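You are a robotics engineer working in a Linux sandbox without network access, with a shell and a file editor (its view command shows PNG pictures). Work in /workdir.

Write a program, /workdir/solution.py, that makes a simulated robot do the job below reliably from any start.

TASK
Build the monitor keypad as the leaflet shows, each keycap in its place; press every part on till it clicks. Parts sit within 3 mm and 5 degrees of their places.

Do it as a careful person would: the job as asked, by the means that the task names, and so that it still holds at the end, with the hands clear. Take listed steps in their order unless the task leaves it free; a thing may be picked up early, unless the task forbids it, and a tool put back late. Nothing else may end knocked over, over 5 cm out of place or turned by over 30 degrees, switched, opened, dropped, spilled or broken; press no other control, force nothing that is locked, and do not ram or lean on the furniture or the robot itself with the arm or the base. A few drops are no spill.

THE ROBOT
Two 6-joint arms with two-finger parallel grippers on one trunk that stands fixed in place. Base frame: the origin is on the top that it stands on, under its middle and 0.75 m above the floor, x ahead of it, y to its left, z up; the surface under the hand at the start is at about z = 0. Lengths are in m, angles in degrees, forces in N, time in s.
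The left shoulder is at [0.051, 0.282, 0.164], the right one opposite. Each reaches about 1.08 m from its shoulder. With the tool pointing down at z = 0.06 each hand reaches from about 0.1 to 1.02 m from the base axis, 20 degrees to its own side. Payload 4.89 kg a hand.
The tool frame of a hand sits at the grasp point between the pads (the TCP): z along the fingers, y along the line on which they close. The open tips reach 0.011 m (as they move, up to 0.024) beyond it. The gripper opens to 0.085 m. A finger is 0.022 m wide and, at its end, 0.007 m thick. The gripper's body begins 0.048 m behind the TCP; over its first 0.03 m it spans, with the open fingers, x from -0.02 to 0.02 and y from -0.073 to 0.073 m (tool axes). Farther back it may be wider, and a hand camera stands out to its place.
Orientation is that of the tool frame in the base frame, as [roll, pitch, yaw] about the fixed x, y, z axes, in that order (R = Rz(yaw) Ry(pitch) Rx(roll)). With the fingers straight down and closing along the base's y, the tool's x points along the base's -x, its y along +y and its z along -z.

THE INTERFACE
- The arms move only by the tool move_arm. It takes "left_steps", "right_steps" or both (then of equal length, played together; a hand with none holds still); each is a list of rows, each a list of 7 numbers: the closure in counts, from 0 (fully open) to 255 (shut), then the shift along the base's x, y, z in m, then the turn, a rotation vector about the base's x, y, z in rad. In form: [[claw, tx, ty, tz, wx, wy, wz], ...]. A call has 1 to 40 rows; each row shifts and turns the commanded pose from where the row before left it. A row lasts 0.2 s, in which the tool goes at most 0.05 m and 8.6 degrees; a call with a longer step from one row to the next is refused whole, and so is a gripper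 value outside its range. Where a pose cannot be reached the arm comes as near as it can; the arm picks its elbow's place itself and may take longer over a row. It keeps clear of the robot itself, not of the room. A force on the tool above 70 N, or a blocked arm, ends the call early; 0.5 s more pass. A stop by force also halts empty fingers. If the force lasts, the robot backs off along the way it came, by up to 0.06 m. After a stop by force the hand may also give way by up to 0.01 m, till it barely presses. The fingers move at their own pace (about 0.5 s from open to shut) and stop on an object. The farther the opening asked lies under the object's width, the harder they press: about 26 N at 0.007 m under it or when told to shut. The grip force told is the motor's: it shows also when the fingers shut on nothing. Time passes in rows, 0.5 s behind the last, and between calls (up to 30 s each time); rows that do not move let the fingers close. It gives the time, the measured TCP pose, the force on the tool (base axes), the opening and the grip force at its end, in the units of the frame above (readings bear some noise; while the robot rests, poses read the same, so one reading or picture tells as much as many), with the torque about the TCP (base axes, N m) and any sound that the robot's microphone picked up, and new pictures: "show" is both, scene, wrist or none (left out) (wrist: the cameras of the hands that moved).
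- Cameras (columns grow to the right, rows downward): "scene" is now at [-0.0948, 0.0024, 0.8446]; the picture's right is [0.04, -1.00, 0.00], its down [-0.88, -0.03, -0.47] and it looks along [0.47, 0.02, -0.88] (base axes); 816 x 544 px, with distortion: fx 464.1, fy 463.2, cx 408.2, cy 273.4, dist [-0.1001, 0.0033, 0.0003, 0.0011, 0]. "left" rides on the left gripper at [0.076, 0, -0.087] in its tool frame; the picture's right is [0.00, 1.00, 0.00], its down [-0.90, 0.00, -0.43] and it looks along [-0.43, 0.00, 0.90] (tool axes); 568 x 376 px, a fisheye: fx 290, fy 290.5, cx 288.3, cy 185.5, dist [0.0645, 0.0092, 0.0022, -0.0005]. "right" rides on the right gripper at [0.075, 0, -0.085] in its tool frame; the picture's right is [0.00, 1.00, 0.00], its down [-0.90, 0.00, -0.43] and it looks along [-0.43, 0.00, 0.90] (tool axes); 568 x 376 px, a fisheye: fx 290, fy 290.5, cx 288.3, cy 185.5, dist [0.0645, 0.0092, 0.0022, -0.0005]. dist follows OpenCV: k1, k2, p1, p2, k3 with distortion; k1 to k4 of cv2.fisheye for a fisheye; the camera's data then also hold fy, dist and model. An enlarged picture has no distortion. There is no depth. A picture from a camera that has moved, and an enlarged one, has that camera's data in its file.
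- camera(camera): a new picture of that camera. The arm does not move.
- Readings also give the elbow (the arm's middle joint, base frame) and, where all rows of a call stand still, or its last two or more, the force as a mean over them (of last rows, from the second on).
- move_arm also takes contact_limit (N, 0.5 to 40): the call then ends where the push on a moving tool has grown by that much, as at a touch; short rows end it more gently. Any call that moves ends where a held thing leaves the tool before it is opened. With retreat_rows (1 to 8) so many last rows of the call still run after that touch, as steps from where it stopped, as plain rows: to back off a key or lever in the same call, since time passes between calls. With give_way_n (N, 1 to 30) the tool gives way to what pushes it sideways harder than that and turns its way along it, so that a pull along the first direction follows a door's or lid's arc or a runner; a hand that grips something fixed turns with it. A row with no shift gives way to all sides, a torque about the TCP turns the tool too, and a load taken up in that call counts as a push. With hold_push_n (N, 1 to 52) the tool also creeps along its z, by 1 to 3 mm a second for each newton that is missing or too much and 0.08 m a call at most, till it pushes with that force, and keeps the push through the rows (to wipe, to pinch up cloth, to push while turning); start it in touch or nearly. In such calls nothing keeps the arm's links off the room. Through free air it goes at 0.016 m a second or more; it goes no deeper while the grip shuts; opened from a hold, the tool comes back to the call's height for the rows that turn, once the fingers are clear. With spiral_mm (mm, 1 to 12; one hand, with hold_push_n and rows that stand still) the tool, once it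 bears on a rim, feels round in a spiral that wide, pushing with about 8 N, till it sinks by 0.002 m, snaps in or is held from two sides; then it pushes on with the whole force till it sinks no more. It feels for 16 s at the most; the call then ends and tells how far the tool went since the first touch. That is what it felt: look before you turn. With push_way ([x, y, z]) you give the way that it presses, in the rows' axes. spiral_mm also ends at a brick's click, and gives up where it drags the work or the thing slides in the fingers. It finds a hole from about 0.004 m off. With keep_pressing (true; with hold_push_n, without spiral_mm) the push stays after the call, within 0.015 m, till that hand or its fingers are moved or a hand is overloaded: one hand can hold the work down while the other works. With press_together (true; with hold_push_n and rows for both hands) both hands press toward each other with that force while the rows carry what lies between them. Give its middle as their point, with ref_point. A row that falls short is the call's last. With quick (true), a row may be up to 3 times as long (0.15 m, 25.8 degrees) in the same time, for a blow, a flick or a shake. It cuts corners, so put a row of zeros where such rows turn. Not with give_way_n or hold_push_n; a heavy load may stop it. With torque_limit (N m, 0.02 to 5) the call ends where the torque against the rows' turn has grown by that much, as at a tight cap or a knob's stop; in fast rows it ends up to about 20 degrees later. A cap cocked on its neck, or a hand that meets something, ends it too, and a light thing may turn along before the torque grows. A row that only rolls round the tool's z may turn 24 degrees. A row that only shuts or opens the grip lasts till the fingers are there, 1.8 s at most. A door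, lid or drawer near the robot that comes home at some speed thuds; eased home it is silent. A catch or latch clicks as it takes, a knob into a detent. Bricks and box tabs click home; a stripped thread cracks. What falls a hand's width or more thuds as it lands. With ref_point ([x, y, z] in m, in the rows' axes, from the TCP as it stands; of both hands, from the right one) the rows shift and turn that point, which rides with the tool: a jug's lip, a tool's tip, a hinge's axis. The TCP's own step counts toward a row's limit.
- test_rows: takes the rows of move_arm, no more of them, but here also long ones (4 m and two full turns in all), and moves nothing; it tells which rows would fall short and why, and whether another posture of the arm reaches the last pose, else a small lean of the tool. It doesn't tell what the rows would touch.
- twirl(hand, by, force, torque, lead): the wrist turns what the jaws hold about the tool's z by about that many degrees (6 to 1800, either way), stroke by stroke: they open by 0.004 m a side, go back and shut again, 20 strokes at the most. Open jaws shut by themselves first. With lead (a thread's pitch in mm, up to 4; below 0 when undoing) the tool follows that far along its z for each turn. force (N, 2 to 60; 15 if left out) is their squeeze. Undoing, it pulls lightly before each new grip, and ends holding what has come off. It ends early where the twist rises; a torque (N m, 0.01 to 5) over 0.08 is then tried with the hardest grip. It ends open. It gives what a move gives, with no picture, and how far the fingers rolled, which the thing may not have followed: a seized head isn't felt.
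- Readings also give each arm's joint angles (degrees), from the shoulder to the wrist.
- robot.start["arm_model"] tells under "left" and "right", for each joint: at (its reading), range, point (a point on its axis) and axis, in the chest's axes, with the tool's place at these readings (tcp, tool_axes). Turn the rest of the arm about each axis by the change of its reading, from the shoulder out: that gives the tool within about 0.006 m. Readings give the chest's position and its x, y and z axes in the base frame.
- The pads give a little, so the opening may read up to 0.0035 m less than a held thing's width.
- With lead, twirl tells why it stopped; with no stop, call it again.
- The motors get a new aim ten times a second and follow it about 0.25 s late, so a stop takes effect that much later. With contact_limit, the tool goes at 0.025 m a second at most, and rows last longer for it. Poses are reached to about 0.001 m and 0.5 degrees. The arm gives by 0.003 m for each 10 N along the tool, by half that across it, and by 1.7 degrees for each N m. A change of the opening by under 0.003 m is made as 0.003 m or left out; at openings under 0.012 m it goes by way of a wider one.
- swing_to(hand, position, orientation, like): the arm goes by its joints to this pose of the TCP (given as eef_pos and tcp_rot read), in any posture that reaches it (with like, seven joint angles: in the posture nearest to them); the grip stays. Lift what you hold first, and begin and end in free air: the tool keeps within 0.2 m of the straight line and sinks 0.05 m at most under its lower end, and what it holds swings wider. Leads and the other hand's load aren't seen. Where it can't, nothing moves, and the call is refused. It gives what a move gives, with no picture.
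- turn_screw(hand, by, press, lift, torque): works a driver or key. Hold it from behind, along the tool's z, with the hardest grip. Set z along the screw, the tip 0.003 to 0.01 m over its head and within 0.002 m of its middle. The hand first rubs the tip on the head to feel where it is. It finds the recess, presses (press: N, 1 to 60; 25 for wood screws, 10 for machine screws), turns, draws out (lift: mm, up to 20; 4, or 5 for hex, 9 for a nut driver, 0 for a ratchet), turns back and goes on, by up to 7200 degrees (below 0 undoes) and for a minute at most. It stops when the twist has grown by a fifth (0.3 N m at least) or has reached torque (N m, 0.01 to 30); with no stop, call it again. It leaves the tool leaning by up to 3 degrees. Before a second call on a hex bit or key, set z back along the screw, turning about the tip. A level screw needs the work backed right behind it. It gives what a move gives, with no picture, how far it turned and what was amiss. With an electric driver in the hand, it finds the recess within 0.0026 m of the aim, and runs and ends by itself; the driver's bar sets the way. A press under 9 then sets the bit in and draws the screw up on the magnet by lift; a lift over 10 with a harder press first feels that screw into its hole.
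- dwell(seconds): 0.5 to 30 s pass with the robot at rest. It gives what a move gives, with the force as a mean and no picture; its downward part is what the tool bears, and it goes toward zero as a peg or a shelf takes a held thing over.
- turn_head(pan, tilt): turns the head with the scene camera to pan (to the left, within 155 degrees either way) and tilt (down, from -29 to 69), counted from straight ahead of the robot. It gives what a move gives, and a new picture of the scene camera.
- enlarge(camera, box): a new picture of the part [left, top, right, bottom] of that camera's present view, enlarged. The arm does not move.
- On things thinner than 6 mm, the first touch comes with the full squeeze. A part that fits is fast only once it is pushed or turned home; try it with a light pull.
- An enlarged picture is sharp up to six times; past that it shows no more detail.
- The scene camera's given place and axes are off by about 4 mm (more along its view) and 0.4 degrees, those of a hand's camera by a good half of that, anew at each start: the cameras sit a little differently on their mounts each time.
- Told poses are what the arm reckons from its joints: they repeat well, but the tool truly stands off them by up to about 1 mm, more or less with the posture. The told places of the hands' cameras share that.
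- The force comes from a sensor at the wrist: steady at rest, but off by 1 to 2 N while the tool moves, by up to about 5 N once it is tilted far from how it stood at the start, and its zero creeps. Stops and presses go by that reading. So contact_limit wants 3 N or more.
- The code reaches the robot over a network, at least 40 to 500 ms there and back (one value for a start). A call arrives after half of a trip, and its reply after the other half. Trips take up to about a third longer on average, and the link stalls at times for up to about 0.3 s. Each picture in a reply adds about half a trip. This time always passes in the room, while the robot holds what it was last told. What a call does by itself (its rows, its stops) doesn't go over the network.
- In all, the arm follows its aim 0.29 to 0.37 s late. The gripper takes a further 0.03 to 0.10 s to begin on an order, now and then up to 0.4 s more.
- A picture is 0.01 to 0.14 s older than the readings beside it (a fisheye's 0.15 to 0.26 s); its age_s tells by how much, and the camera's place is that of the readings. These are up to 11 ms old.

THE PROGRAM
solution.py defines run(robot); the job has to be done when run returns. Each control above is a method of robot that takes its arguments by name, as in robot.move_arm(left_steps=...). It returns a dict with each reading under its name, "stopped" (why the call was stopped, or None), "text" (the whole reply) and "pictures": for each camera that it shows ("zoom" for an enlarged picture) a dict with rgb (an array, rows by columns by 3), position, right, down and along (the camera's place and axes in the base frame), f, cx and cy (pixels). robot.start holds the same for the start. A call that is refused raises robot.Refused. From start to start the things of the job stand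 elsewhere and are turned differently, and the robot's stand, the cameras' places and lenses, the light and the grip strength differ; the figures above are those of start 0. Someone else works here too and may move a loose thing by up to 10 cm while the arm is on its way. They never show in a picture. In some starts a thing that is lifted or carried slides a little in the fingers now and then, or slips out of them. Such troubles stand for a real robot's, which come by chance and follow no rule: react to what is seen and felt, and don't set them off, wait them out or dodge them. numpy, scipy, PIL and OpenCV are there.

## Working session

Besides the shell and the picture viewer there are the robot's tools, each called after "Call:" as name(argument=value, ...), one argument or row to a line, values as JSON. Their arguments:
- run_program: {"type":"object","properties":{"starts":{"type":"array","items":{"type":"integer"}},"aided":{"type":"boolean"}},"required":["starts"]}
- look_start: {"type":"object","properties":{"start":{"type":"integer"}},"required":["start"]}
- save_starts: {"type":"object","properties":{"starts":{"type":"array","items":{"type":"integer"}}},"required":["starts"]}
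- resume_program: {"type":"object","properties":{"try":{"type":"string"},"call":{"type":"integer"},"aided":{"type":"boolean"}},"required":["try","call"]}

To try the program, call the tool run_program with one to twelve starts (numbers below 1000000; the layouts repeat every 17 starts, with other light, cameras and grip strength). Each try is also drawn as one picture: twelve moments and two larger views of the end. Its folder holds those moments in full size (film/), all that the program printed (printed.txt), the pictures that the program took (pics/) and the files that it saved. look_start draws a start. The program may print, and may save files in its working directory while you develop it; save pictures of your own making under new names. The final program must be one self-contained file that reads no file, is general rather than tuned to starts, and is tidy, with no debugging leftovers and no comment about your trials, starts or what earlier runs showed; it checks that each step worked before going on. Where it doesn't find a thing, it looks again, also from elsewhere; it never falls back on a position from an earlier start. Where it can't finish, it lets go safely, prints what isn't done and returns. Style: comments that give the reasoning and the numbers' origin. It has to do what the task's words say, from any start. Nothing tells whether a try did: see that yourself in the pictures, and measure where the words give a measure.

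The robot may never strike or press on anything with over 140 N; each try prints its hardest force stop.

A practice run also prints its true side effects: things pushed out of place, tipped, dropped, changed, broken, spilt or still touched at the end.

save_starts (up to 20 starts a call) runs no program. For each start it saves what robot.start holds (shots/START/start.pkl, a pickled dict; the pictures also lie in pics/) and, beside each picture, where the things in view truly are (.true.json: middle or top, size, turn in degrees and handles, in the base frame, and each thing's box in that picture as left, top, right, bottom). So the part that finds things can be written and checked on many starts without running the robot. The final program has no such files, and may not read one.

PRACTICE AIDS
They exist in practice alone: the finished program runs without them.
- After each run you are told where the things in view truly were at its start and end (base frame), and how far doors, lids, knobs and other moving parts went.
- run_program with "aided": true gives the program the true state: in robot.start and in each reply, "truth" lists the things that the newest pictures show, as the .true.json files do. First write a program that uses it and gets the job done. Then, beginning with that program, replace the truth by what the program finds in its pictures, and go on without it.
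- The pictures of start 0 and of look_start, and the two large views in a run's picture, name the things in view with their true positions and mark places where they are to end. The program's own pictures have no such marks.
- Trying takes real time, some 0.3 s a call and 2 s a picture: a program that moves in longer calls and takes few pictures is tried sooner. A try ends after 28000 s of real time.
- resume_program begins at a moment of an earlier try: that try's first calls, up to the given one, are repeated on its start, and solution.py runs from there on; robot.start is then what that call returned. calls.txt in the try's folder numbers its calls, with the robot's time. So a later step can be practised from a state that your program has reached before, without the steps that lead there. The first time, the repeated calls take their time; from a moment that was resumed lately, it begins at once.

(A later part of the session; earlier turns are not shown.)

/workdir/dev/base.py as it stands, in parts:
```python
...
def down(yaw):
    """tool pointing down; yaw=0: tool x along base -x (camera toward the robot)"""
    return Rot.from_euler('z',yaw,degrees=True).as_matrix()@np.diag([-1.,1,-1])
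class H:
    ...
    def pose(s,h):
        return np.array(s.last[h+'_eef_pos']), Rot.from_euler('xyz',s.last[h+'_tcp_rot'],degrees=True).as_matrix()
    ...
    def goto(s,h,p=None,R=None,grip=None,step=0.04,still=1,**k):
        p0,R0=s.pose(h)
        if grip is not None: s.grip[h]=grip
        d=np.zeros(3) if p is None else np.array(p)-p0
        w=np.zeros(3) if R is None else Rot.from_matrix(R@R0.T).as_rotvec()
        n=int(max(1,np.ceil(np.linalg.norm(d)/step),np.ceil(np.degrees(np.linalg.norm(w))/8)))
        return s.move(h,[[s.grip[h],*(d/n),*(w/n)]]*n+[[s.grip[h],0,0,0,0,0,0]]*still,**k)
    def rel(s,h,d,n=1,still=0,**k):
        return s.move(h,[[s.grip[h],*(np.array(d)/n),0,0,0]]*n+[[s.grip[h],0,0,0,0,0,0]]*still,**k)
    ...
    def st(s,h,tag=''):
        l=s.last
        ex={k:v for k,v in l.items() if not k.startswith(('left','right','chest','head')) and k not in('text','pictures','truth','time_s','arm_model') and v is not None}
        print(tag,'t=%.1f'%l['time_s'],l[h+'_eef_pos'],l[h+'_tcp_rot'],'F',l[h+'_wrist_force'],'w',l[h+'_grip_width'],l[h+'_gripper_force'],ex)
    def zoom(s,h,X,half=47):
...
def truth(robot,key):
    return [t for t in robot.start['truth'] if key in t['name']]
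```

View /tmp/a.png

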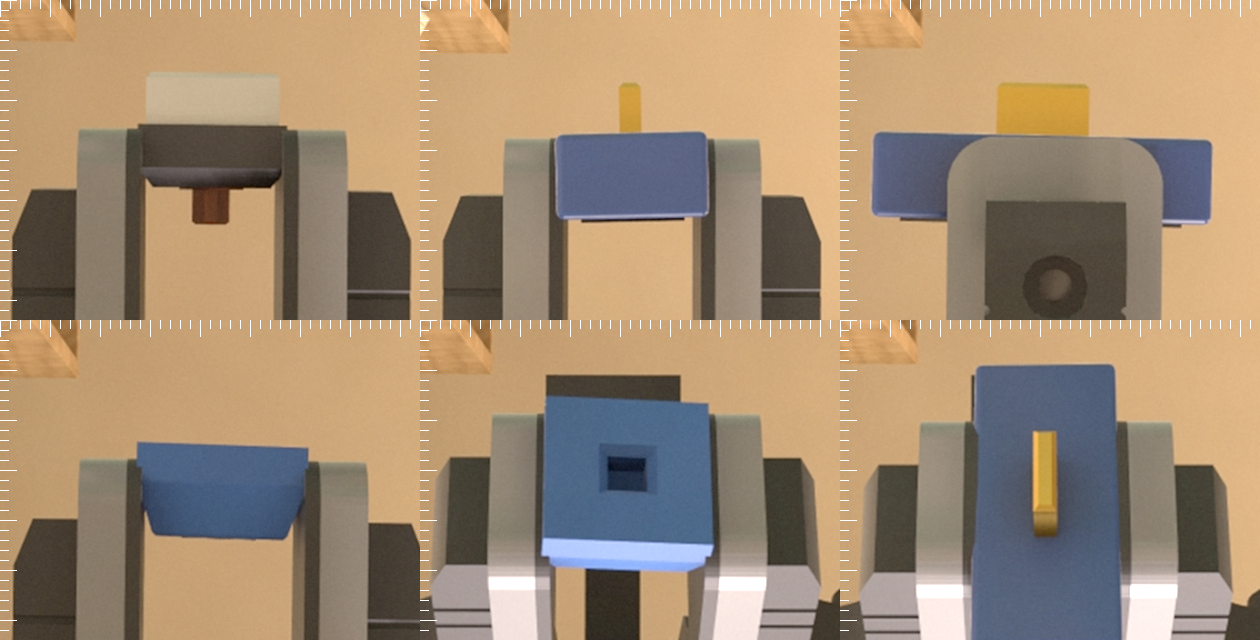

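```bash
cd /workdir; cat > dev/e3.py <<'EOF'
def run(robot):
    h=H(robot); D=[]
    case=np.array(truth(robot,'case')[0]['centre']); top=case+[0,0,0.003]
    h.goto('left',[0.4,0.25,0.3]); h.goto('right',[0.36,-0.33,0.3])
    for hand,sg in (('left',1),('right',-1)):
        for yaw,z,off in ((0,0.10,(0.02,0)),(-90,0.12,(0,-0.02)),(-90,0.07,(0,0.02)),(-90,0.07,(0,-0.06)),(-45,0.10,(0,0)),(90,0.12,(0,0.02)),(90,0.07,(0,-0.02)),(90,0.07,(0,0.06)),(0,0.20,(0.06,0))):
            h.goto(hand,[case[0]+off[0],case[1]+sg*off[1],z],down(sg*yaw),still=3); h.st(hand)
            for dy,half in ((0,170 if z<0.15 else 100),(0.055,70),(0,70),(-0.06,70)):
                if hand=='right' and half==70: continue
                r=h.zoom(hand,top+[0,dy,0],half=half)
                D.append(dict(hand=hand,pic=r['pictures']['zoom'],pose=h.pose(hand),dy=dy,half=half))
        h.goto(hand,[case[0],case[1],0.08],down(-90*sg),still=3); h.st(hand,'fine')
        for d in ([0.0003,0,0],[0.0003,0,0],[-0.0003,0,0],[0,0.0002,0],[0,0.0002,0],[0,-0.001,0],[0,0,0],[0,0,-0.005],[0,0,-0.005],[0,0,-0.005],[0,0,0.015],[0.01,0,0],[-0.01,0,0]):
            h.rel(hand,d,still=1); h.st(hand,d)
        h.goto(hand,[0.36,sg*0.33,0.25],down(0))
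    pickle.dump((D,{k:v for k,v in robot.start.items()}),open('caseviews.pkl','wb'))
EOF
cat dev/base.py dev/e3.py > solution.py
```

```text
(no output)
```

Call:
run_program(
  starts=[0],
  aided=true,
)

```text
start 0: the program ran to its end; ended at 104 s after 95 calls; force stops 0; side effects: none; picture: runs/006_start0/film.png
truly, at the start (base frame, m): black key switch middle [0.472, 0.247, 0.015], turned 97.0 degrees; black key switch middle [0.477, 0.101, 0.015], turned -78.0 degrees; black key switch middle [0.229, 0.026, 0.015], turned -125.0 degrees; black key switch middle [0.291, 0.17, 0.015], turned 18.0 degrees; yellow keycap middle [0.253, -0.217, 0.012], turned -117.0 degrees; blue keycap middle [0.425, -0.115, 0.012], turned 30.0 degrees; green keycap middle [0.428, -0.25, 0.012], turned -95.0 degrees; red keycap middle [0.301, -0.136, 0.012], turned -76.0 degrees; blue display module middle [0.24, 0.117, 0.015], turned -38.0 degrees; black volume knob middle [0.304, -0.295, 0.015], turned -38.0 degrees; bezel clips carton middle [0.638, 0.345, 0.021], turned -96.0 degrees; leaflet middle [0.6, 0.009, 0.133], turned -89.0 degrees; hinges carton middle [0.628, 0.465, 0.026], turned -93.0 degrees; feet carton middle [0.638, -0.435, 0.025], turned -83.0 degrees; yellow cloth middle [0.354, 0.422, 0.022], its own corners [[0.244, 0.391, 0.001], [0.368, 0.385, 0.001], [0.398, 0.502, 0.001], [0.325, 0.368, 0.022]], 18% lying open; grey keypad case middle [0.328, -0.005, 0.022], turned -90.0 degrees
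truly, at the end (base frame, m): black key switch middle [0.472, 0.247, 0.015], turned 97.0 degrees; black key switch middle [0.477, 0.101, 0.015], turned -78.0 degrees; black key switch middle [0.229, 0.026, 0.015], turned -125.0 degrees; black key switch middle [0.291, 0.17, 0.015], turned 18.0 degrees; yellow keycap middle [0.253, -0.217, 0.012], turned -117.0 degrees; blue keycap middle [0.425, -0.115, 0.012], turned 30.0 degrees; green keycap middle [0.428, -0.25, 0.012], turned -95.0 degrees; red keycap middle [0.301, -0.136, 0.012], turned -76.0 degrees; blue display module middle [0.24, 0.117, 0.015], turned -38.0 degrees; black volume knob middle [0.304, -0.295, 0.015], turned -38.0 degrees; yellow cloth middle [0.354, 0.422, 0.022], its own corners [[0.244, 0.391, 0.001], [0.368, 0.385, 0.001], [0.398, 0.502, 0.001], [0.325, 0.368, 0.022]], 18% lying open; bezel clips carton middle [0.638, 0.345, 0.021], turned -96.0 degrees; feet carton middle [0.638, -0.435, 0.025], turned -83.0 degrees; hinges carton middle [0.628, 0.465, 0.026], turned -93.0 degrees; grey keypad case middle [0.328, -0.005, 0.022], turned -90.0 degrees; ribbons carton middle [0.618, -0.555, 0.025], turned -88.0 degrees
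99] [180.0, 0.1, 89.9] F [-0.2, 0.0, -0.5] w 0.0852 0.1 {}
[0.01, 0, 0] t=50.1 [0.3381, -0.0058, 0.0794] [180.0, 0.1, 89.9] F [0.3, -0.7, 0.1] w 0.0852 0.0 {}
[-0.01, 0, 0] t=51.2 [0.3275, -0.0064, 0.0799] [180.0, 0.1, 89.9] F [0.2, -0.2, 0.4] w 0.0852 0.1 {}
 t=57.9 [0.3477, -0.0052, 0.1007] [180.0, -0.1, 180.0] F [-0.2, -1.1, 0.0] w 0.0852 0.0 {}
 t=61.7 [0.3288, 0.0149, 0.12] [180.0, 0.1, -90.2] F [0.0, -0.3, 0.1] w 0.0852 0.0 {}
 t=63.6 [0.3281, -0.0252, 0.0693] [-180.0, 0.1, -89.7] F [0.2, -0.9, 0.1] w 0.0852 0.1 {}
 t=65.6 [0.3282, 0.0547, 0.0701] [180.0, -0.1, -90.2] F [0.4, -0.6, 0.4] w 0.0852 0.1 {}
 t=68.3 [0.3282, -0.0039, 0.0999] [-179.7, 0.1, -134.7] F [-0.1, 0.0, 0.2] w 0.0852 0.0 {}
 t=73.1 [0.3282, -0.0246, 0.1205] [179.6, -0.1, 89.9] F [-0.6, 0.1, -0.2] w 0.0852 0.1 {}
 t=75.0 [0.3276, 0.015, 0.07] [-179.9, -0.1, 89.9] F [0.9, -0.2, 0.6] w 0.0852 0.1 {}
 t=77.0 [0.3286, -0.0654, 0.0703] [-179.9, 0.3, 89.9] F [-0.1, 0.0, 0.0] w 0.0852 0.2 {}
 t=80.8 [0.3886, -0.0056, 0.1997] [-179.9, -0.3, 179.9] F [-0.3, -0.2, 0.0] w 0.0852 0.0 {}
fine t=84.7 [0.3283, -0.0051, 0.0797] [179.6, 0.0, -89.8] F [-0.5, -0.7, 0.0] w 0.0852 0.1 {}
[0.0003, 0, 0] t=85.8 [0.3283, -0.0051, 0.0797] [179.6, 0.0, -89.8] F [-0.4, -0.7, 0.0] w 0.0852 0.0 {}
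[0.0003, 0, 0] t=87.8 [0.3294, -0.0049, 0.0796] [179.6, 0.0, -89.8] F [-0.4, -0.4, 0.0] w 0.0852 0.0 {}
[-0.0003, 0, 0] t=89.8 [0.3281, -0.005, 0.0798] [179.7, 0.0, -89.8] F [-0.3, -0.4, -0.3] w 0.0852 0.0 {}
[0, 0.0002, 0] t=90.9 [0.3281, -0.005, 0.0798] [179.6, 0.0, -89.8] F [0.0, -0.4, -0.2] w 0.0852 0.0 {}
[0, 0.0002, 0] t=92.0 [0.3281, -0.005, 0.0798] [179.6, 0.0, -89.8] F [-0.1, -0.2, -0.4] w 0.0852 0.1 {}
[0, -0.001, 0] t=93.2 [0.3282, -0.0063, 0.0796] [179.6, 0.0, -89.8] F [-0.2, -0.5, 0.2] w 0.0852 0.2 {}
[0, 0, 0] t=94.3 [0.3281, -0.0062, 0.0796] [179.6, 0.0, -89.8] F [-0.4, -0.6, 0.2] w 0.0852 0.1 {}
[0, 0, -0.005] t=95.4 [0.3285, -0.0059, 0.0747] [179.7, 0.0, -89.8] F [-0.3, -0.2, 0.4] w 0.0852 0.0 {}
[0, 0, -0.005] t=96.5 [0.3284, -0.0058, 0.0697] [179.6, 0.0, -89.8] F [0.4, -0.4, 0.0] w 0.0852 0.0 {}
[0, 0, -0.005] t=97.6 [0.3285, -0.0057, 0.0645] [179.6, 0.0, -89.8] F [-0.5, 0.2, -0.4] w 0.0852 0.0 {}
[0, 0, 0.015] t=98.8 [0.3286, -0.0056, 0.0797] [179.8, 0.1, -89.8] F [-0.2, -0.6, 0.0] w 0.0852 0.1 {}
[0.01, 0, 0] t=99.9 [0.3389, -0.0054, 0.0799] [179.8, 0.1, -89.8] F [-0.5, -0.1, 0.3] w 0.0852 0.2 {}
[-0.01, 0, 0] t=101.0 [0.3289, -0.0058, 0.0795] [179.8, 0.1, -89.8] F [0.2, -0.1, 0.2] w 0.0852 0.1 {}
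```

```bash
cd /workdir; ls -la runs/006_start0; grep -A14 fine runs/006_start0/printed.txt | cut -c1-90
```

```text
total 46548
drwxr-xr-x  4 agent agent     4096 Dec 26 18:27 .
drwxr-xr-x 10 agent agent     4096 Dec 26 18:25 ..
-rw-r--r--  1 agent agent     1746 Jan  1  1970 calls.txt
-rw-r--r--  1 agent agent 46199486 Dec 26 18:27 caseviews.pkl
drwxr-xr-x  2 agent agent     4096 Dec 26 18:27 film
-rw-r--r--  1 agent agent  1428478 Jan  1  1970 film.png
drwxr-xr-x  2 agent agent     4096 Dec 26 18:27 pics
-rw-r--r--  1 agent agent     4450 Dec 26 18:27 printed.txt
-rw-r--r--  1 agent agent     3733 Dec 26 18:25 solution.py
fine t=36.7 [0.3276, -0.0056, 0.0795] [180.0, 0.1, 89.9] F [0.9, -0.2, 0.7] w 0.0852 0.0 {
[0.0003, 0, 0] t=37.8 [0.3276, -0.0056, 0.0795] [180.0, 0.1, 89.9] F [0.9, 0.1, 0.5] w 0.0
[0.0003, 0, 0] t=39.0 [0.3276, -0.0056, 0.0795] [180.0, 0.1, 89.9] F [0.7, -0.3, 0.5] w 0.
[-0.0003, 0, 0] t=40.1 [0.3276, -0.0056, 0.0795] [180.0, 0.1, 89.9] F [0.9, -0.2, 0.7] w 0
[0, 0.0002, 0] t=41.2 [0.3276, -0.0056, 0.0795] [180.0, 0.1, 89.9] F [0.7, -0.1, 0.3] w 0.
[0, 0.0002, 0] t=42.3 [0.3276, -0.0056, 0.0795] [180.0, 0.1, 89.9] F [1.0, -0.2, 0.6] w 0.
[0, -0.001, 0] t=43.4 [0.3276, -0.0056, 0.0795] [180.0, 0.1, 89.9] F [0.8, -0.2, 0.4] w 0.
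[0, 0, 0] t=44.5 [0.3276, -0.0056, 0.0795] [180.0, 0.1, 89.9] F [0.8, -0.1, 0.6] w 0.0852 
[0, 0, -0.005] t=45.7 [0.3278, -0.0056, 0.0743] [180.0, 0.1, 89.9] F [0.0, 0.1, 0.4] w 0.0
[0, 0, -0.005] t=46.8 [0.3278, -0.0056, 0.0698] [180.0, 0.1, 89.9] F [-0.1, -0.1, 0.9] w 0
[0, 0, -0.005] t=47.9 [0.3278, -0.0057, 0.0647] [180.0, 0.1, 89.9] F [0.0, 0.3, 0.4] w 0.0
[0, 0, 0.015] t=49.0 [0.3275, -0.0051, 0.0799] [180.0, 0.1, 89.9] F [-0.2, 0.0, -0.5] w 0.
[0.01, 0, 0] t=50.1 [0.3381, -0.0058, 0.0794] [180.0, 0.1, 89.9] F [0.3, -0.7, 0.1] w 0.08
[-0.01, 0, 0] t=51.2 [0.3275, -0.0064, 0.0799] [180.0, 0.1, 89.9] F [0.2, -0.2, 0.4] w 0.0
 t=57.9 [0.3477, -0.0052, 0.1007] [180.0, -0.1, 180.0] F [-0.2, -1.1, 0.0] w 0.0852 0.0 {}
--
fine t=84.7 [0.3283, -0.0051, 0.0797] [179.6, 0.0, -89.8] F [-0.5, -0.7, 0.0] w 0.0852 0.1
[0.0003, 0, 0] t=85.8 [0.3283, -0.0051, 0.0797] [179.6, 0.0, -89.8] F [-0.4, -0.7, 0.0] w 
[0.0003, 0, 0] t=87.8 [0.3294, -0.0049, 0.0796] [179.6, 0.0, -89.8] F [-0.4, -0.4, 0.0] w 
[-0.0003, 0, 0] t=89.8 [0.3281, -0.005, 0.0798] [179.7, 0.0, -89.8] F [-0.3, -0.4, -0.3] w
[0, 0.0002, 0] t=90.9 [0.3281, -0.005, 0.0798] [179.6, 0.0, -89.8] F [0.0, -0.4, -0.2] w 0
[0, 0.0002, 0] t=92.0 [0.3281, -0.005, 0.0798] [179.6, 0.0, -89.8] F [-0.1, -0.2, -0.4] w 
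[0, -0.001, 0] t=93.2 [0.3282, -0.0063, 0.0796] [179.6, 0.0, -89.8] F [-0.2, -0.5, 0.2] w 
[0, 0, 0] t=94.3 [0.3281, -0.0062, 0.0796] [179.6, 0.0, -89.8] F [-0.4, -0.6, 0.2] w 0.085
[0, 0, -0.005] t=95.4 [0.3285, -0.0059, 0.0747] [179.7, 0.0, -89.8] F [-0.3, -0.2, 0.4] w 
[0, 0, -0.005] t=96.5 [0.3284, -0.0058, 0.0697] [179.6, 0.0, -89.8] F [0.4, -0.4, 0.0] w 0
[0, 0, -0.005] t=97.6 [0.3285, -0.0057, 0.0645] [179.6, 0.0, -89.8] F [-0.5, 0.2, -0.4] w 
[0, 0, 0.015] t=98.8 [0.3286, -0.0056, 0.0797] [179.8, 0.1, -89.8] F [-0.2, -0.6, 0.0] w 0
[0.01, 0, 0] t=99.9 [0.3389, -0.0054, 0.0799] [179.8, 0.1, -89.8] F [-0.5, -0.1, 0.3] w 0.
[-0.01, 0, 0] t=101.0 [0.3289, -0.0058, 0.0795] [179.8, 0.1, -89.8] F [0.2, -0.1, 0.2] w 0
```

```bash
cd /workdir; cat > /tmp/ba.py <<'EOF'
import pickle, numpy as np, cv2
from scipy.spatial.transform import Rotation as Rot
from scipy.optimize import least_squares
np.set_printoptions(precision=3, suppress=True, linewidth=200)
D,S=pickle.load(open('runs/006_start0/caseviews.pkl','rb'))
def cam(p,d):
    R=np.array([p['right'],p['down'],p['along']]).T
    U,_,V=np.linalg.svd(R); R=U@V
    return R@Rot.from_rotvec(d[3:]).as_matrix(), p['position']+R@d[:3]
def proj(p,d,X):
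    R,C=cam(p,d); q=(np.array(X)-C)@R
    return q[...,:2]/q[...,2:]*p['f']+[p['cx'],p['cy']]
c=np.array([0.328,-0.005,0.025])
X0=np.array([c+[sx*0.017,sy*0.075,0] for sx in(-1,1) for sy in (-1,1)])
obs=[]
for k,d in enumerate(D):
    p=d['pic']; g=p['rgb'].astype(np.float32).mean(2)
    for i,X in enumerate(X0):
        u=proj(p,np.zeros(6),X); s=p['f']/np.linalg.norm(X-p['position'])/1000; r=int(7*s)
        if not(5*s<u[0]<g.shape[1]-5*s and 5*s<u[1]<g.shape[0]-5*s): continue
        x0,y0=max(0,int(u[0])-r),max(0,int(u[1])-r); w=cv2.GaussianBlur(g[y0:y0+2*r,x0:x0+2*r],(0,0),0.7)
        lo=cv2.GaussianBlur(w,(0,0),0.6*s); m=np.unravel_index(lo.argmin(),lo.shape)
        bg=np.median(w[np.hypot(*(np.indices(w.shape)-np.array(m)[:,None,None]))<3.5*s]); bg=np.percentile(w[np.hypot(*(np.indices(w.shape)-np.array(m)[:,None,None]))<3.5*s],75)
        n,l,st,ce=cv2.connectedComponentsWithStats((w<(bg+lo.min())/2).astype(np.uint8)); j=l[m]
        a=st[j,4]/s/s
        if j and 6<a<17: obs.append((k,i,ce[j]+[x0,y0],a))
print(len(obs), np.median([o[3] for o in obs]))
res={}
for hand in('left','right'):
    O=[o for o in obs if D[o[0]]['hand']==hand]
    def f(x): return np.concatenate([(proj(D[k]['pic'],x[:6],X0[i]+x[6:].reshape(4,3)[i])-u)/D[k]['pic']['f']*np.linalg.norm(X0[i]-D[k]['pic']['position'])*1000 for k,i,u,a in O])
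    r=least_squares(f,np.zeros(18),x_scale=1e-3,loss='soft_l1',f_scale=0.2)
    print(hand,len(O),r.x[:3]*1000,np.degrees(r.x[3:6]),'rms',r.fun.std()); print((X0+r.x[6:].reshape(4,3))*1000); res[hand]=r.x
    if hand=='left':
        for (k,i,u,a),e in zip(O,r.fun.reshape(-1,2)): print(k//4,k%4,i,e,end=' | ')
pickle.dump(res,open('/tmp/he.pkl','wb'))
x=res['left']; P=X0+x[6:].reshape(4,3); c=P.mean(0); print(c)
out=[]
for k in (1,2,3):
    p=D[k]['pic']; yy,xx=np.meshgrid(np.arange(30,-30,-0.1)+D[k]['dy']*1000,np.arange(25,-25,-0.1))
    G=np.stack([xx,yy,0*xx],-1)/1000+c; uv=proj(p,x[:6],G).astype(np.float32)
    o=cv2.remap(p['rgb'],uv[...,0],uv[...,1],cv2.INTER_CUBIC); out.append(o)
pickle.dump(out,open('/tmp/rect.pkl','wb'))
cv2.imwrite('/tmp/a.png',np.hstack([o[100:400] for o in out])[...,::-1])
EOF
python3 /tmp/ba.py
```

```text
81 11.044467216386524
left 58 [  0.872   3.156 -13.328] [-0.196  0.017 -0.162] rms 0.09766075832024598
[[310.525 -81.074  38.132]
 [310.486  68.925  38.205]
 [344.501 -81.07   38.071]
 [344.441  68.972  38.156]]
0 0 0 [-0.059 -0.036] | 0 0 1 [ 0.144 -0.003] | 0 0 2 [-0.075 -0.047] | 0 0 3 [ 0.126 -0.017] | 0 1 1 [ 0.049 -0.001] | 0 1 3 [ 0.047 -0.03 ] | 0 3 0 [-0.249 -0.06 ] | 0 3 2 [-0.198 -0.063] | 1 0 0 [-0.005 -0.052] | 1 0 1 [-0.011  0.096] | 1 0 2 [-0.085 -0.014] | 1 0 3 [-0.055  0.12 ] | 1 1 1 [-0.084 -0.04 ] | 1 3 0 [-0.139 -0.185] | 1 3 2 [-0.16  -0.176] | 2 0 0 [0.066 0.075] | 2 0 1 [0.06  0.171] | 2 0 2 [0.113 0.143] | 2 0 3 [0.151 0.116] | 2 1 1 [-0.013  0.106] | 2 1 3 [-0.014  0.056] | 2 3 0 [ 0.02  -0.066] | 2 3 2 [-0.014 -0.085] | 3 0 0 [0.002 0.117] | 3 0 2 [0.019 0.161] | 3 3 0 [-0.035  0.052] | 3 3 2 [-0.031  0.059] | 4 0 0 [ 0.072 -0.053] | 4 0 1 [ 0.135 -0.117] | 4 0 2 [ 0.088 -0.168] | 4 0 3 [ 0.11  -0.082] | 4 1 1 [ 0.036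 -0.138] | 4 1 3 [ 0.044 -0.145] | 4 3 0 [-0.008 -0.09 ] | 4 3 2 [-0.016 -0.168] | 5 0 0 [ 0.02 -0.05] | 5 0 1 [ 0.041 -0.025] | 5 0 3 [ 0.074 -0.053] | 5 1 1 [-0.102 -0.129] | 5 1 3 [-0.057 -0.115] | 6 0 0 [-0.013  0.146] | 6 0 1 [0.026 0.006] | 6 0 2 [-0.02   0.163] | 6 0 3 [0.023 0.077] | 6 1 1 [-0.122  0.051] | 6 1 3 [-0.06   0.049] | 6 3 0 [-0.1    0.068] | 6 3 2 [-0.133  0.062] | 7 0 1 [ 0.11 -0.08] | 7 0 3 [ 0.053 -0.09 ] | 7 1 1 [ 0.038 -0.21 ] | 7 1 3 [ 0.062 -0.2  ] | 8 0 0 [-0.04  0.17] | 8 0 1 [0.055 0.205] | 8 0 2 [-0.04   0.108] | 8 0 3 [0.073 0.109] | 8 1 3 [0.    0.073] | 8 3 2 [-0.048  0.144] | right 23 [ -2.459  -1.469 -10.947] [ 0.096 -0.048  0.223] rms 1.6415564457463767
[[309.814 -85.385  21.756]
 [310.386  69.982  26.461]
 [344.079 -80.114  26.292]
 [344.347  69.896  26.349]]
[ 0.327 -0.006  0.038]
```

View /tmp/a.png

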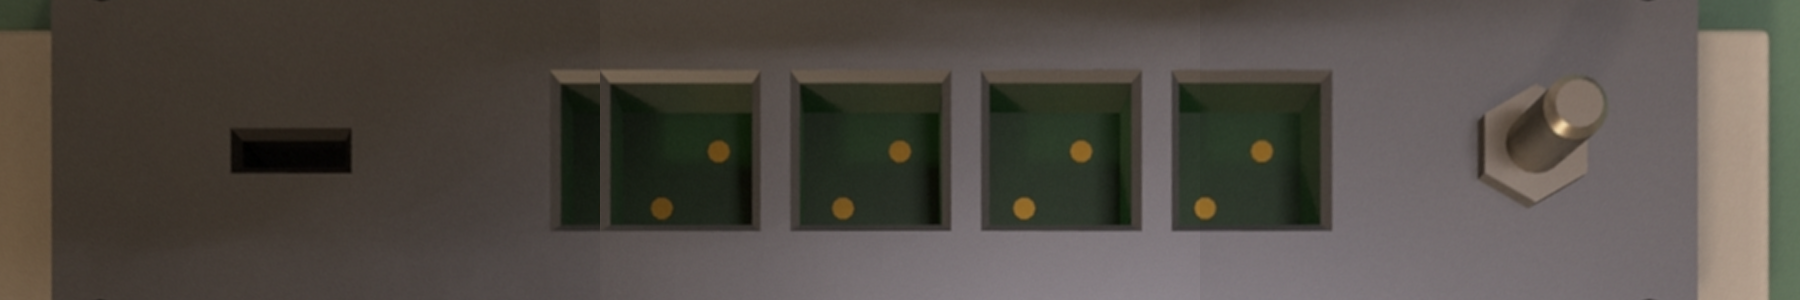

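```bash
cd /workdir; cat > dev/e4.py <<'EOF'
def sproj(p, X):
    d=np.array(X)-p['position']; x=d@p['right']/(d@p['along']); y=d@p['down']/(d@p['along'])
    k=p['dist']; r2=x*x+y*y; s=1+k[0]*r2+k[1]*r2*r2
    return p['f']*x*s+p['cx'], p['fy']*y*s+p['cy']
def pack(p):
    p=dict(p); p['rgb']=cv2.imencode('.jpg',p['rgb'],[cv2.IMWRITE_JPEG_QUALITY,98,cv2.IMWRITE_JPEG_SAMPLING_FACTOR,cv2.IMWRITE_JPEG_SAMPLING_FACTOR_444])[1]; return p
def run(robot):
    h=H(robot); D=[]
    T=[t for t in robot.start['truth'] if any(k in t['name'] for k in('switch','keycap','display','knob'))]
    L=truth(robot,'leaflet')[0]['centre']
    cs=truth(robot,'case'); case=np.array(cs[0]['centre']) if cs else np.array([round((L[0]-0.268-0.028)/0.05)*0.05+0.028,round((L[1]+0.005)/0.05)*0.05-0.005,0.022])
    for hand,sg in (('left',1),('right',-1)):
        p,_=h.pose(hand); h.goto(hand,[p[0],p[1],0.36]); h.goto(hand,[0.45,sg*0.36,0.36])
    r=robot.turn_head(pan=0,tilt=62); p=r['pictures']['scene']
    D.append(dict(what='scene',pic=pack(p)))
    for x in (0.48,0.22):
        for y in (0.29,0,-0.29):
            u,v=sproj(p,[x,y,0.01])
            D.append(dict(what='tile',pic=pack(robot.enlarge(camera='scene',box=[int(u-102),int(v-68),int(u+102),int(v+68)])['pictures']['zoom'])))
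    for hand,sg in (('left',1),('right',-1)):
        h.goto(hand,[0.35,sg*0.25,0.2])
        for yaw,z,off in ((0,0.10,(0.02,0)),(-90,0.10,(0,-0.02)),(90,0.10,(0,0.02))):
            h.goto(hand,[case[0]+off[0],case[1]+sg*off[1],z],down(sg*yaw),still=2)
            D.append(dict(what='case',hand=hand,pic=pack(h.zoom(hand,case,half=170)['pictures']['zoom'])))
        for t in T:
            c=np.array(t['centre'])
            if (c[1]>-0.03)!=(sg>0) or np.hypot(c[0]-0.06,c[1]-sg*0.42)<0.27: continue
            h.goto(hand,[c[0]-0.01,c[1],0.085],down(0),still=2)
            D.append(dict(what='part',t=t,hand=hand,pic=pack(h.zoom(hand,c,half=75)['pictures']['zoom'])))
            h.goto(hand,[c[0]-0.01,c[1],0.085],down(-60*sg),still=2)
            D.append(dict(what='part',t=t,hand=hand,pic=pack(h.zoom(hand,c,half=75)['pictures']['zoom'])))
        h.goto(hand,[0.35,sg*0.3,0.2],down(0)); h.goto(hand,[0.45,sg*0.36,0.36])
    pickle.dump(dict(D=D,truth=robot.start['truth'],case=case),open('data.pkl','wb'))
EOF
cat dev/base.py dev/e4.py > solution.py
```

```text
(no output)
```

Call:
run_program(
  starts=[4,6,8,13,10,29],
  aided=true,
)

```text
start 4: the program ran to its end; ended at 108 s after 69 calls; force stops 0; side effects: none; picture: runs/007_start4/film.png
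truly, at the start (base frame, m): black key switch middle [0.428, 0.334, 0.007], turned -117.0 degrees; black key switch middle [0.512, -0.047, 0.015], turned 46.0 degrees; black key switch middle [0.307, 0.022, 0.015], turned 118.0 degrees; black key switch middle [0.517, 0.132, 0.015], turned -75.0 degrees; yellow keycap middle [0.314, -0.206, 0.012], turned 107.0 degrees; blue keycap middle [0.471, 0.022, 0.012], turned -101.0 degrees; green keycap middle [0.404, -0.274, 0.012], turned -43.0 degrees; red keycap middle [0.434, -0.128, 0.012], turned 92.0 degrees; blue display module middle [0.309, 0.074, 0.015], turned 86.0 degrees; black volume knob middle [0.332, -0.273, 0.015], turned 10.0 degrees; leaflet middle [0.646, -0.005, 0.133], turned -90.0 degrees; feet carton middle [0.688, -0.435, 0.025], turned -83.0 degrees; ribbons carton middle [0.668, -0.555, 0.025], turned -88.0 degrees; grey keypad case middle [0.378, -0.005, 0.022], turned -90.0 degrees; bezel clips carton middle [0.688, 0.345, 0.021], turned -96.0 degrees; green kit board middle [0.378, -0.005, 0.008], turned -90.0 degrees
truly, at the end (base frame, m): black key switch middle [0.428, 0.334, 0.007], turned -117.0 degrees; black key switch middle [0.512, -0.047, 0.015], turned 46.0 degrees; black key switch middle [0.307, 0.022, 0.015], turned 118.0 degrees; black key switch middle [0.517, 0.132, 0.015], turned -75.0 degrees; yellow keycap middle [0.314, -0.206, 0.012], turned 107.0 degrees; blue keycap middle [0.471, 0.022, 0.012], turned -101.0 degrees; green keycap middle [0.404, -0.274, 0.012], turned -43.0 degrees; red keycap middle [0.377, -0.206, 0.012], turned 99.0 degrees; blue display module middle [0.309, 0.074, 0.015], turned 86.0 degrees; black volume knob middle [0.332, -0.273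, 0.015], turned 10.0 degrees; yellow cloth middle [0.404, 0.422, 0.022], its own corners [[0.294, 0.391, 0.001], [0.417, 0.385, 0.001], [0.448, 0.503, 0.001], [0.375, 0.368, 0.022]], 18% lying open; bezel clips carton middle [0.688, 0.345, 0.021], turned -96.0 degrees; feet carton middle [0.688, -0.435, 0.025], turned -83.0 degrees; hinges carton middle [0.678, 0.465, 0.026], turned -93.0 degrees; ribbons carton middle [0.668, -0.555, 0.025], turned -88.0 degrees

start 6: the program ran to its end; ended at 111 s after 65 calls; force stops 0; side effects: none; picture: runs/007_start6/film.png
truly, at the start (base frame, m): black key switch middle [0.355, 0.377, 0.008], turned -147.0 degrees; black key switch middle [0.434, 0.216, 0.015], turned -56.0 degrees; black key switch middle [0.194, 0.214, 0.015], turned -54.0 degrees; black key switch middle [0.402, 0.044, 0.015], turned -97.0 degrees; yellow keycap middle [0.276, -0.156, 0.012], turned 55.0 degrees; blue keycap middle [0.43, 0.132, 0.012], turned -151.0 degrees; green keycap middle [0.333, -0.272, 0.012], turned -82.0 degrees; red keycap middle [0.368, -0.172, 0.012], turned 156.0 degrees; blue display module middle [0.222, 0.086, 0.015], turned -97.0 degrees; black volume knob middle [0.287, -0.217, 0.015], turned -31.0 degrees; leaflet middle [0.596, 0.045, 0.133], turned -90.0 degrees; bezel clips carton middle [0.638, 0.395, 0.021], turned -96.0 degrees; feet carton middle [0.638, -0.385, 0.025], turned -83.0 degrees; hinges carton middle [0.628, 0.515, 0.026], turned -93.0 degrees; grey keypad case middle [0.328, 0.045, 0.022], turned -90.0 degrees; green kit board middle [0.328, 0.045, 0.008], turned -90.0 degrees
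truly, at the end (base frame, m): black key switch middle [0.355, 0.377, 0.008], turned -147.0 degrees; black key switch middle [0.434, 0.216, 0.015], turned -56.0 degrees; black key switch middle [0.194, 0.214, 0.015], turned -54.0 degrees; black key switch middle [0.402, 0.044, 0.015], turned -97.0 degrees; yellow keycap middle [0.276, -0.156, 0.012], turned 55.0 degrees; blue keycap middle [0.43, 0.132, 0.012], turned -151.0 degrees; green keycap middle [0.333, -0.272, 0.012], turned -82.0 degrees; red keycap middle [0.368, -0.172, 0.012], turned 156.0 degrees; blue display module middle [0.222, 0.086, 0.015], turned -97.0 degrees; black volume knob middle [0.287, -0.217, 0.015], turned -31.0 degrees; yellow cloth middle [0.354, 0.472, 0.022], its own corners [[0.244, 0.441, 0.001], [0.368, 0.435, 0.001], [0.398, 0.552, 0.001], [0.325, 0.418, 0.022]], 18% lying open; feet carton middle [0.638, -0.385, 0.025], turned -83.0 degrees; bezel clips carton middle [0.638, 0.395, 0.021], turned -96.0 degrees; ribbons carton middle [0.618, -0.505, 0.025], turned -88.0 degrees; hinges carton middle [0.628, 0.515, 0.026], turned -93.0 degrees; leaflet middle [0.596, 0.045, 0.133], turned -90.0 degrees

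start 8: the program ran to its end; ended at 114 s after 61 calls; force stops 0; side effects: none; picture: runs/007_start8/film.png
truly, at the start (base frame, m): black key switch middle [0.308, 0.261, 0.015], turned -107.0 degrees; black key switch middle [0.427, 0.116, 0.015], turned -175.0 degrees; black key switch middle [0.161, 0.152, 0.015], turned -174.0 degrees; black key switch middle [0.387, 0.189, 0.015], turned 111.0 degrees; yellow keycap middle [0.226, -0.284, 0.012], turned 86.0 degrees; blue keycap middle [0.243, -0.162, 0.012], turned 159.0 degrees; green keycap middle [0.327, -0.333, 0.009], turned -44.0 degrees; red keycap middle [0.422, -0.211, 0.012], turned -107.0 degrees; blue display module middle [0.218, 0.033, 0.015], turned -34.0 degrees; black volume knob middle [0.274, -0.304, 0.015], turned -161.0 degrees; leaflet middle [0.549, 0.009, 0.133], turned -90.0 degrees; bezel clips carton middle [0.588, 0.345, 0.021], turned -96.0 degrees; feet carton middle [0.588, -0.435, 0.025], turned -83.0 degrees; hinges carton middle [0.578, 0.465, 0.026], turned -93.0 degrees; grey keypad case middle [0.278, -0.005, 0.022], turned -90.0 degrees; yellow cloth middle [0.304, 0.422, 0.022], its own corners [[0.194, 0.391, 0.001], [0.318, 0.385, 0.001], [0.348, 0.502, 0.001], [0.275, 0.368, 0.022]], 18% lying open
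truly, at the end (base frame, m): black key switch middle [0.308, 0.261, 0.015], turned -107.0 degrees; black key switch middle [0.427, 0.116, 0.015], turned -175.0 degrees; black key switch middle [0.161, 0.152, 0.015], turned -174.0 degrees; black key switch middle [0.387, 0.189, 0.015], turned 111.0 degrees; yellow keycap middle [0.226, -0.284, 0.012], turned 86.0 degrees; blue keycap middle [0.243, -0.162, 0.012], turned 159.0 degrees; green keycap middle [0.327, -0.333, 0.009], turned -44.0 degrees; red keycap middle [0.383, -0.245, 0.012], turned -104.0 degrees; blue display module middle [0.218, 0.033, 0.015], turned -34.0 degrees; black volume knob middle [0.274, -0.304, 0.015], turned -161.0 degrees; bezel clips carton middle [0.588, 0.345, 0.021], turned -96.0 degrees; feet carton middle [0.588, -0.435, 0.025], turned -83.0 degrees; hinges carton middle [0.578, 0.465, 0.026], turned -93.0 degrees; yellow cloth middle [0.304, 0.422, 0.022], its own corners [[0.194, 0.391, 0.001], [0.318, 0.385, 0.001], [0.348, 0.502, 0.001], [0.275, 0.368, 0.022]], 18% lying open; ribbons carton middle [0.568, -0.555, 0.025], turned -88.0 degrees

start 13: the program ran to its end; ended at 107 s after 69 calls; force stops 0; side effects: none; picture: runs/007_start13/film.png
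truly, at the start (base frame, m): black key switch middle [0.357, 0.252, 0.015], turned -156.0 degrees; black key switch middle [0.492, -0.016, 0.015], turned 100.0 degrees; black key switch middle [0.259, 0.132, 0.015], turned 94.0 degrees; black key switch middle [0.418, 0.19, 0.017], turned 69.0 degrees; yellow keycap middle [0.321, -0.317, 0.012], turned 164.0 degrees; blue keycap middle [0.437, -0.093, 0.012], turned 25.0 degrees; green keycap middle [0.424, -0.266, 0.012], turned -46.0 degrees; red keycap middle [0.375, -0.223, 0.012], turned -173.0 degrees; blue display module middle [0.292, -0.025, 0.015], turned 42.0 degrees; black volume knob middle [0.294, -0.272, 0.015], turned 81.0 degrees; leaflet middle [0.646, -0.005, 0.133], turned -90.0 degrees; feet carton middle [0.688, -0.435, 0.025], turned -83.0 degrees; ribbons carton middle [0.668, -0.555, 0.025], turned -88.0 degrees; grey keypad case middle [0.378, -0.005, 0.022], turned -90.0 degrees; green kit board middle [0.378, -0.005, 0.008], turned -90.0 degrees; bezel clips carton middle [0.688, 0.345, 0.021], turned -96.0 degrees
truly, at the end (base frame, m): black key switch middle [0.357, 0.252, 0.015], turned -156.0 degrees; black key switch middle [0.492, -0.016, 0.015], turned 100.0 degrees; black key switch middle [0.259, 0.132, 0.015], turned 94.0 degrees; black key switch middle [0.418, 0.19, 0.017], turned 69.0 degrees; yellow keycap middle [0.321, -0.317, 0.012], turned 164.0 degrees; blue keycap middle [0.437, -0.093, 0.012], turned 25.0 degrees; green keycap middle [0.424, -0.266, 0.012], turned -46.0 degrees; red keycap middle [0.375, -0.223, 0.012], turned -173.0 degrees; blue display module middle [0.292, -0.025, 0.015], turned 42.0 degrees; black volume knob middle [0.294, -0.272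, 0.015], turned 81.0 degrees; yellow cloth middle [0.404, 0.422, 0.022], its own corners [[0.294, 0.391, 0.001], [0.418, 0.385, 0.001], [0.448, 0.502, 0.001], [0.375, 0.368, 0.022]], 18% lying open; bezel clips carton middle [0.688, 0.345, 0.021], turned -96.0 degrees; feet carton middle [0.688, -0.435, 0.025], turned -83.0 degrees; hinges carton middle [0.678, 0.465, 0.026], turned -93.0 degrees; ribbons carton middle [0.668, -0.555, 0.025], turned -88.0 degrees

start 10: the program ran to its end; ended at 101 s after 61 calls; force stops 0; side effects: none; picture: runs/007_start10/film.png
truly, at the start (base frame, m): black key switch middle [0.448, 0.248, 0.015], turned -101.0 degrees; black key switch middle [0.296, 0.185, 0.015], turned -116.0 degrees; black key switch middle [0.218, 0.149, 0.015], turned 95.0 degrees; black key switch middle [0.43, 0.031, 0.015], turned -43.0 degrees; yellow keycap middle [0.29, -0.304, 0.012], turned -57.0 degrees; blue keycap middle [0.397, -0.097, 0.012], turned -178.0 degrees; green keycap middle [0.43, -0.278, 0.012], turned -33.0 degrees; red keycap middle [0.435, -0.182, 0.012], turned -65.0 degrees; blue display module middle [0.22, 0.209, 0.015], turned 47.0 degrees; black volume knob middle [0.268, -0.212, 0.015], turned -54.0 degrees; bezel clips carton middle [0.638, 0.345, 0.021], turned -96.0 degrees; leaflet middle [0.596, -0.005, 0.133], turned -90.0 degrees; hinges carton middle [0.628, 0.465, 0.026], turned -93.0 degrees; yellow cloth middle [0.354, 0.422, 0.022], its own corners [[0.244, 0.391, 0.001], [0.368, 0.385, 0.001], [0.398, 0.502, 0.001], [0.325, 0.368, 0.022]], 18% lying open; feet carton middle [0.638, -0.435, 0.025], turned -83.0 degrees; grey keypad case middle [0.328, -0.005, 0.022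], turned -90.0 degrees
truly, at the end (base frame, m): black key switch middle [0.448, 0.248, 0.015], turned -101.0 degrees; black key switch middle [0.296, 0.185, 0.015], turned -116.0 degrees; black key switch middle [0.218, 0.149, 0.015], turned 95.0 degrees; black key switch middle [0.43, 0.031, 0.015], turned -43.0 degrees; yellow keycap middle [0.29, -0.304, 0.012], turned -57.0 degrees; blue keycap middle [0.397, -0.097, 0.012], turned -178.0 degrees; green keycap middle [0.43, -0.278, 0.012], turned -33.0 degrees; red keycap middle [0.435, -0.182, 0.012], turned -65.0 degrees; blue display module middle [0.22, 0.209, 0.015], turned 47.0 degrees; black volume knob middle [0.268, -0.212, 0.015], turned -54.0 degrees; yellow cloth middle [0.354, 0.422, 0.022], its own corners [[0.244, 0.391, 0.001], [0.368, 0.385, 0.001], [0.398, 0.502, 0.001], [0.325, 0.368, 0.022]], 18% lying open; bezel clips carton middle [0.638, 0.345, 0.021], turned -96.0 degrees; feet carton middle [0.638, -0.435, 0.025], turned -83.0 degrees; hinges carton middle [0.628, 0.465, 0.026], turned -93.0 degrees; ribbons carton middle [0.618, -0.555, 0.025], turned -88.0 degrees

start 29: the program ran to its end; ended at 99 s after 61 calls; force stops 0; side effects: none; picture: runs/007_start29/film.png
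truly, at the start (base frame, m): black key switch middle [0.305, 0.333, 0.015], turned -68.0 degrees; black key switch middle [0.304, 0.192, 0.015], turned 22.0 degrees; black key switch middle [0.222, 0.143, 0.015], turned -80.0 degrees; black key switch middle [0.379, 0.132, 0.015], turned 61.0 degrees; yellow keycap middle [0.262, -0.178, 0.012], turned 163.0 degrees; blue keycap middle [0.377, 0.049, 0.012], turned -1.0 degrees; green keycap middle [0.376, -0.271, 0.012], turned 134.0 degrees; red keycap middle [0.475, 0.063, 0.012], turned 26.0 degrees; blue display module middle [0.261, 0.004, 0.015], turned 117.0 degrees; black volume knob middle [0.239, -0.231, 0.015], turned 105.0 degrees; leaflet middle [0.596, 0.045, 0.133], turned -90.0 degrees; feet carton middle [0.638, -0.385, 0.025], turned -83.0 degrees; bezel clips carton middle [0.638, 0.395, 0.021], turned -96.0 degrees; grey keypad case middle [0.328, 0.045, 0.022], turned -90.0 degrees; green kit board middle [0.328, 0.045, 0.008], turned -90.0 degrees; ribbons carton middle [0.618, -0.505, 0.025], turned -88.0 degrees
truly, at the end (base frame, m): black key switch middle [0.305, 0.333, 0.015], turned -68.0 degrees; black key switch middle [0.304, 0.192, 0.015], turned 22.0 degrees; black key switch middle [0.222, 0.143, 0.015], turned -80.0 degrees; black key switch middle [0.379, 0.132, 0.015], turned 61.0 degrees; yellow keycap middle [0.262, -0.178, 0.012], turned 163.0 degrees; blue keycap middle [0.377, 0.049, 0.012], turned -1.0 degrees; green keycap middle [0.376, -0.271, 0.012], turned 134.0 degrees; red keycap middle [0.475, 0.063, 0.012], turned 26.0 degrees; blue display module middle [0.261, 0.004, 0.015], turned 117.0 degrees; black volume knob middle [0.239, -0.231, 0.015], turned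 105.0 degrees; yellow cloth middle [0.354, 0.472, 0.022], its own corners [[0.244, 0.441, 0.001], [0.368, 0.435, 0.001], [0.398, 0.552, 0.001], [0.325, 0.418, 0.022]], 18% lying open; feet carton middle [0.638, -0.385, 0.025], turned -83.0 degrees; bezel clips carton middle [0.638, 0.395, 0.021], turned -96.0 degrees; ribbons carton middle [0.618, -0.505, 0.025], turned -88.0 degrees; hinges carton middle [0.628, 0.515, 0.026], turned -93.0 degrees; leaflet middle [0.596, 0.045, 0.133], turned -90.0 degrees
```

```bash
cd /workdir; ls runs
```

```text
002_start0
003_start13
003_start4
003_start6
003_start8
004_start0
005_start0
006_start0
007_start10
007_start13
007_start29
007_start4
007_start6
007_start8
```

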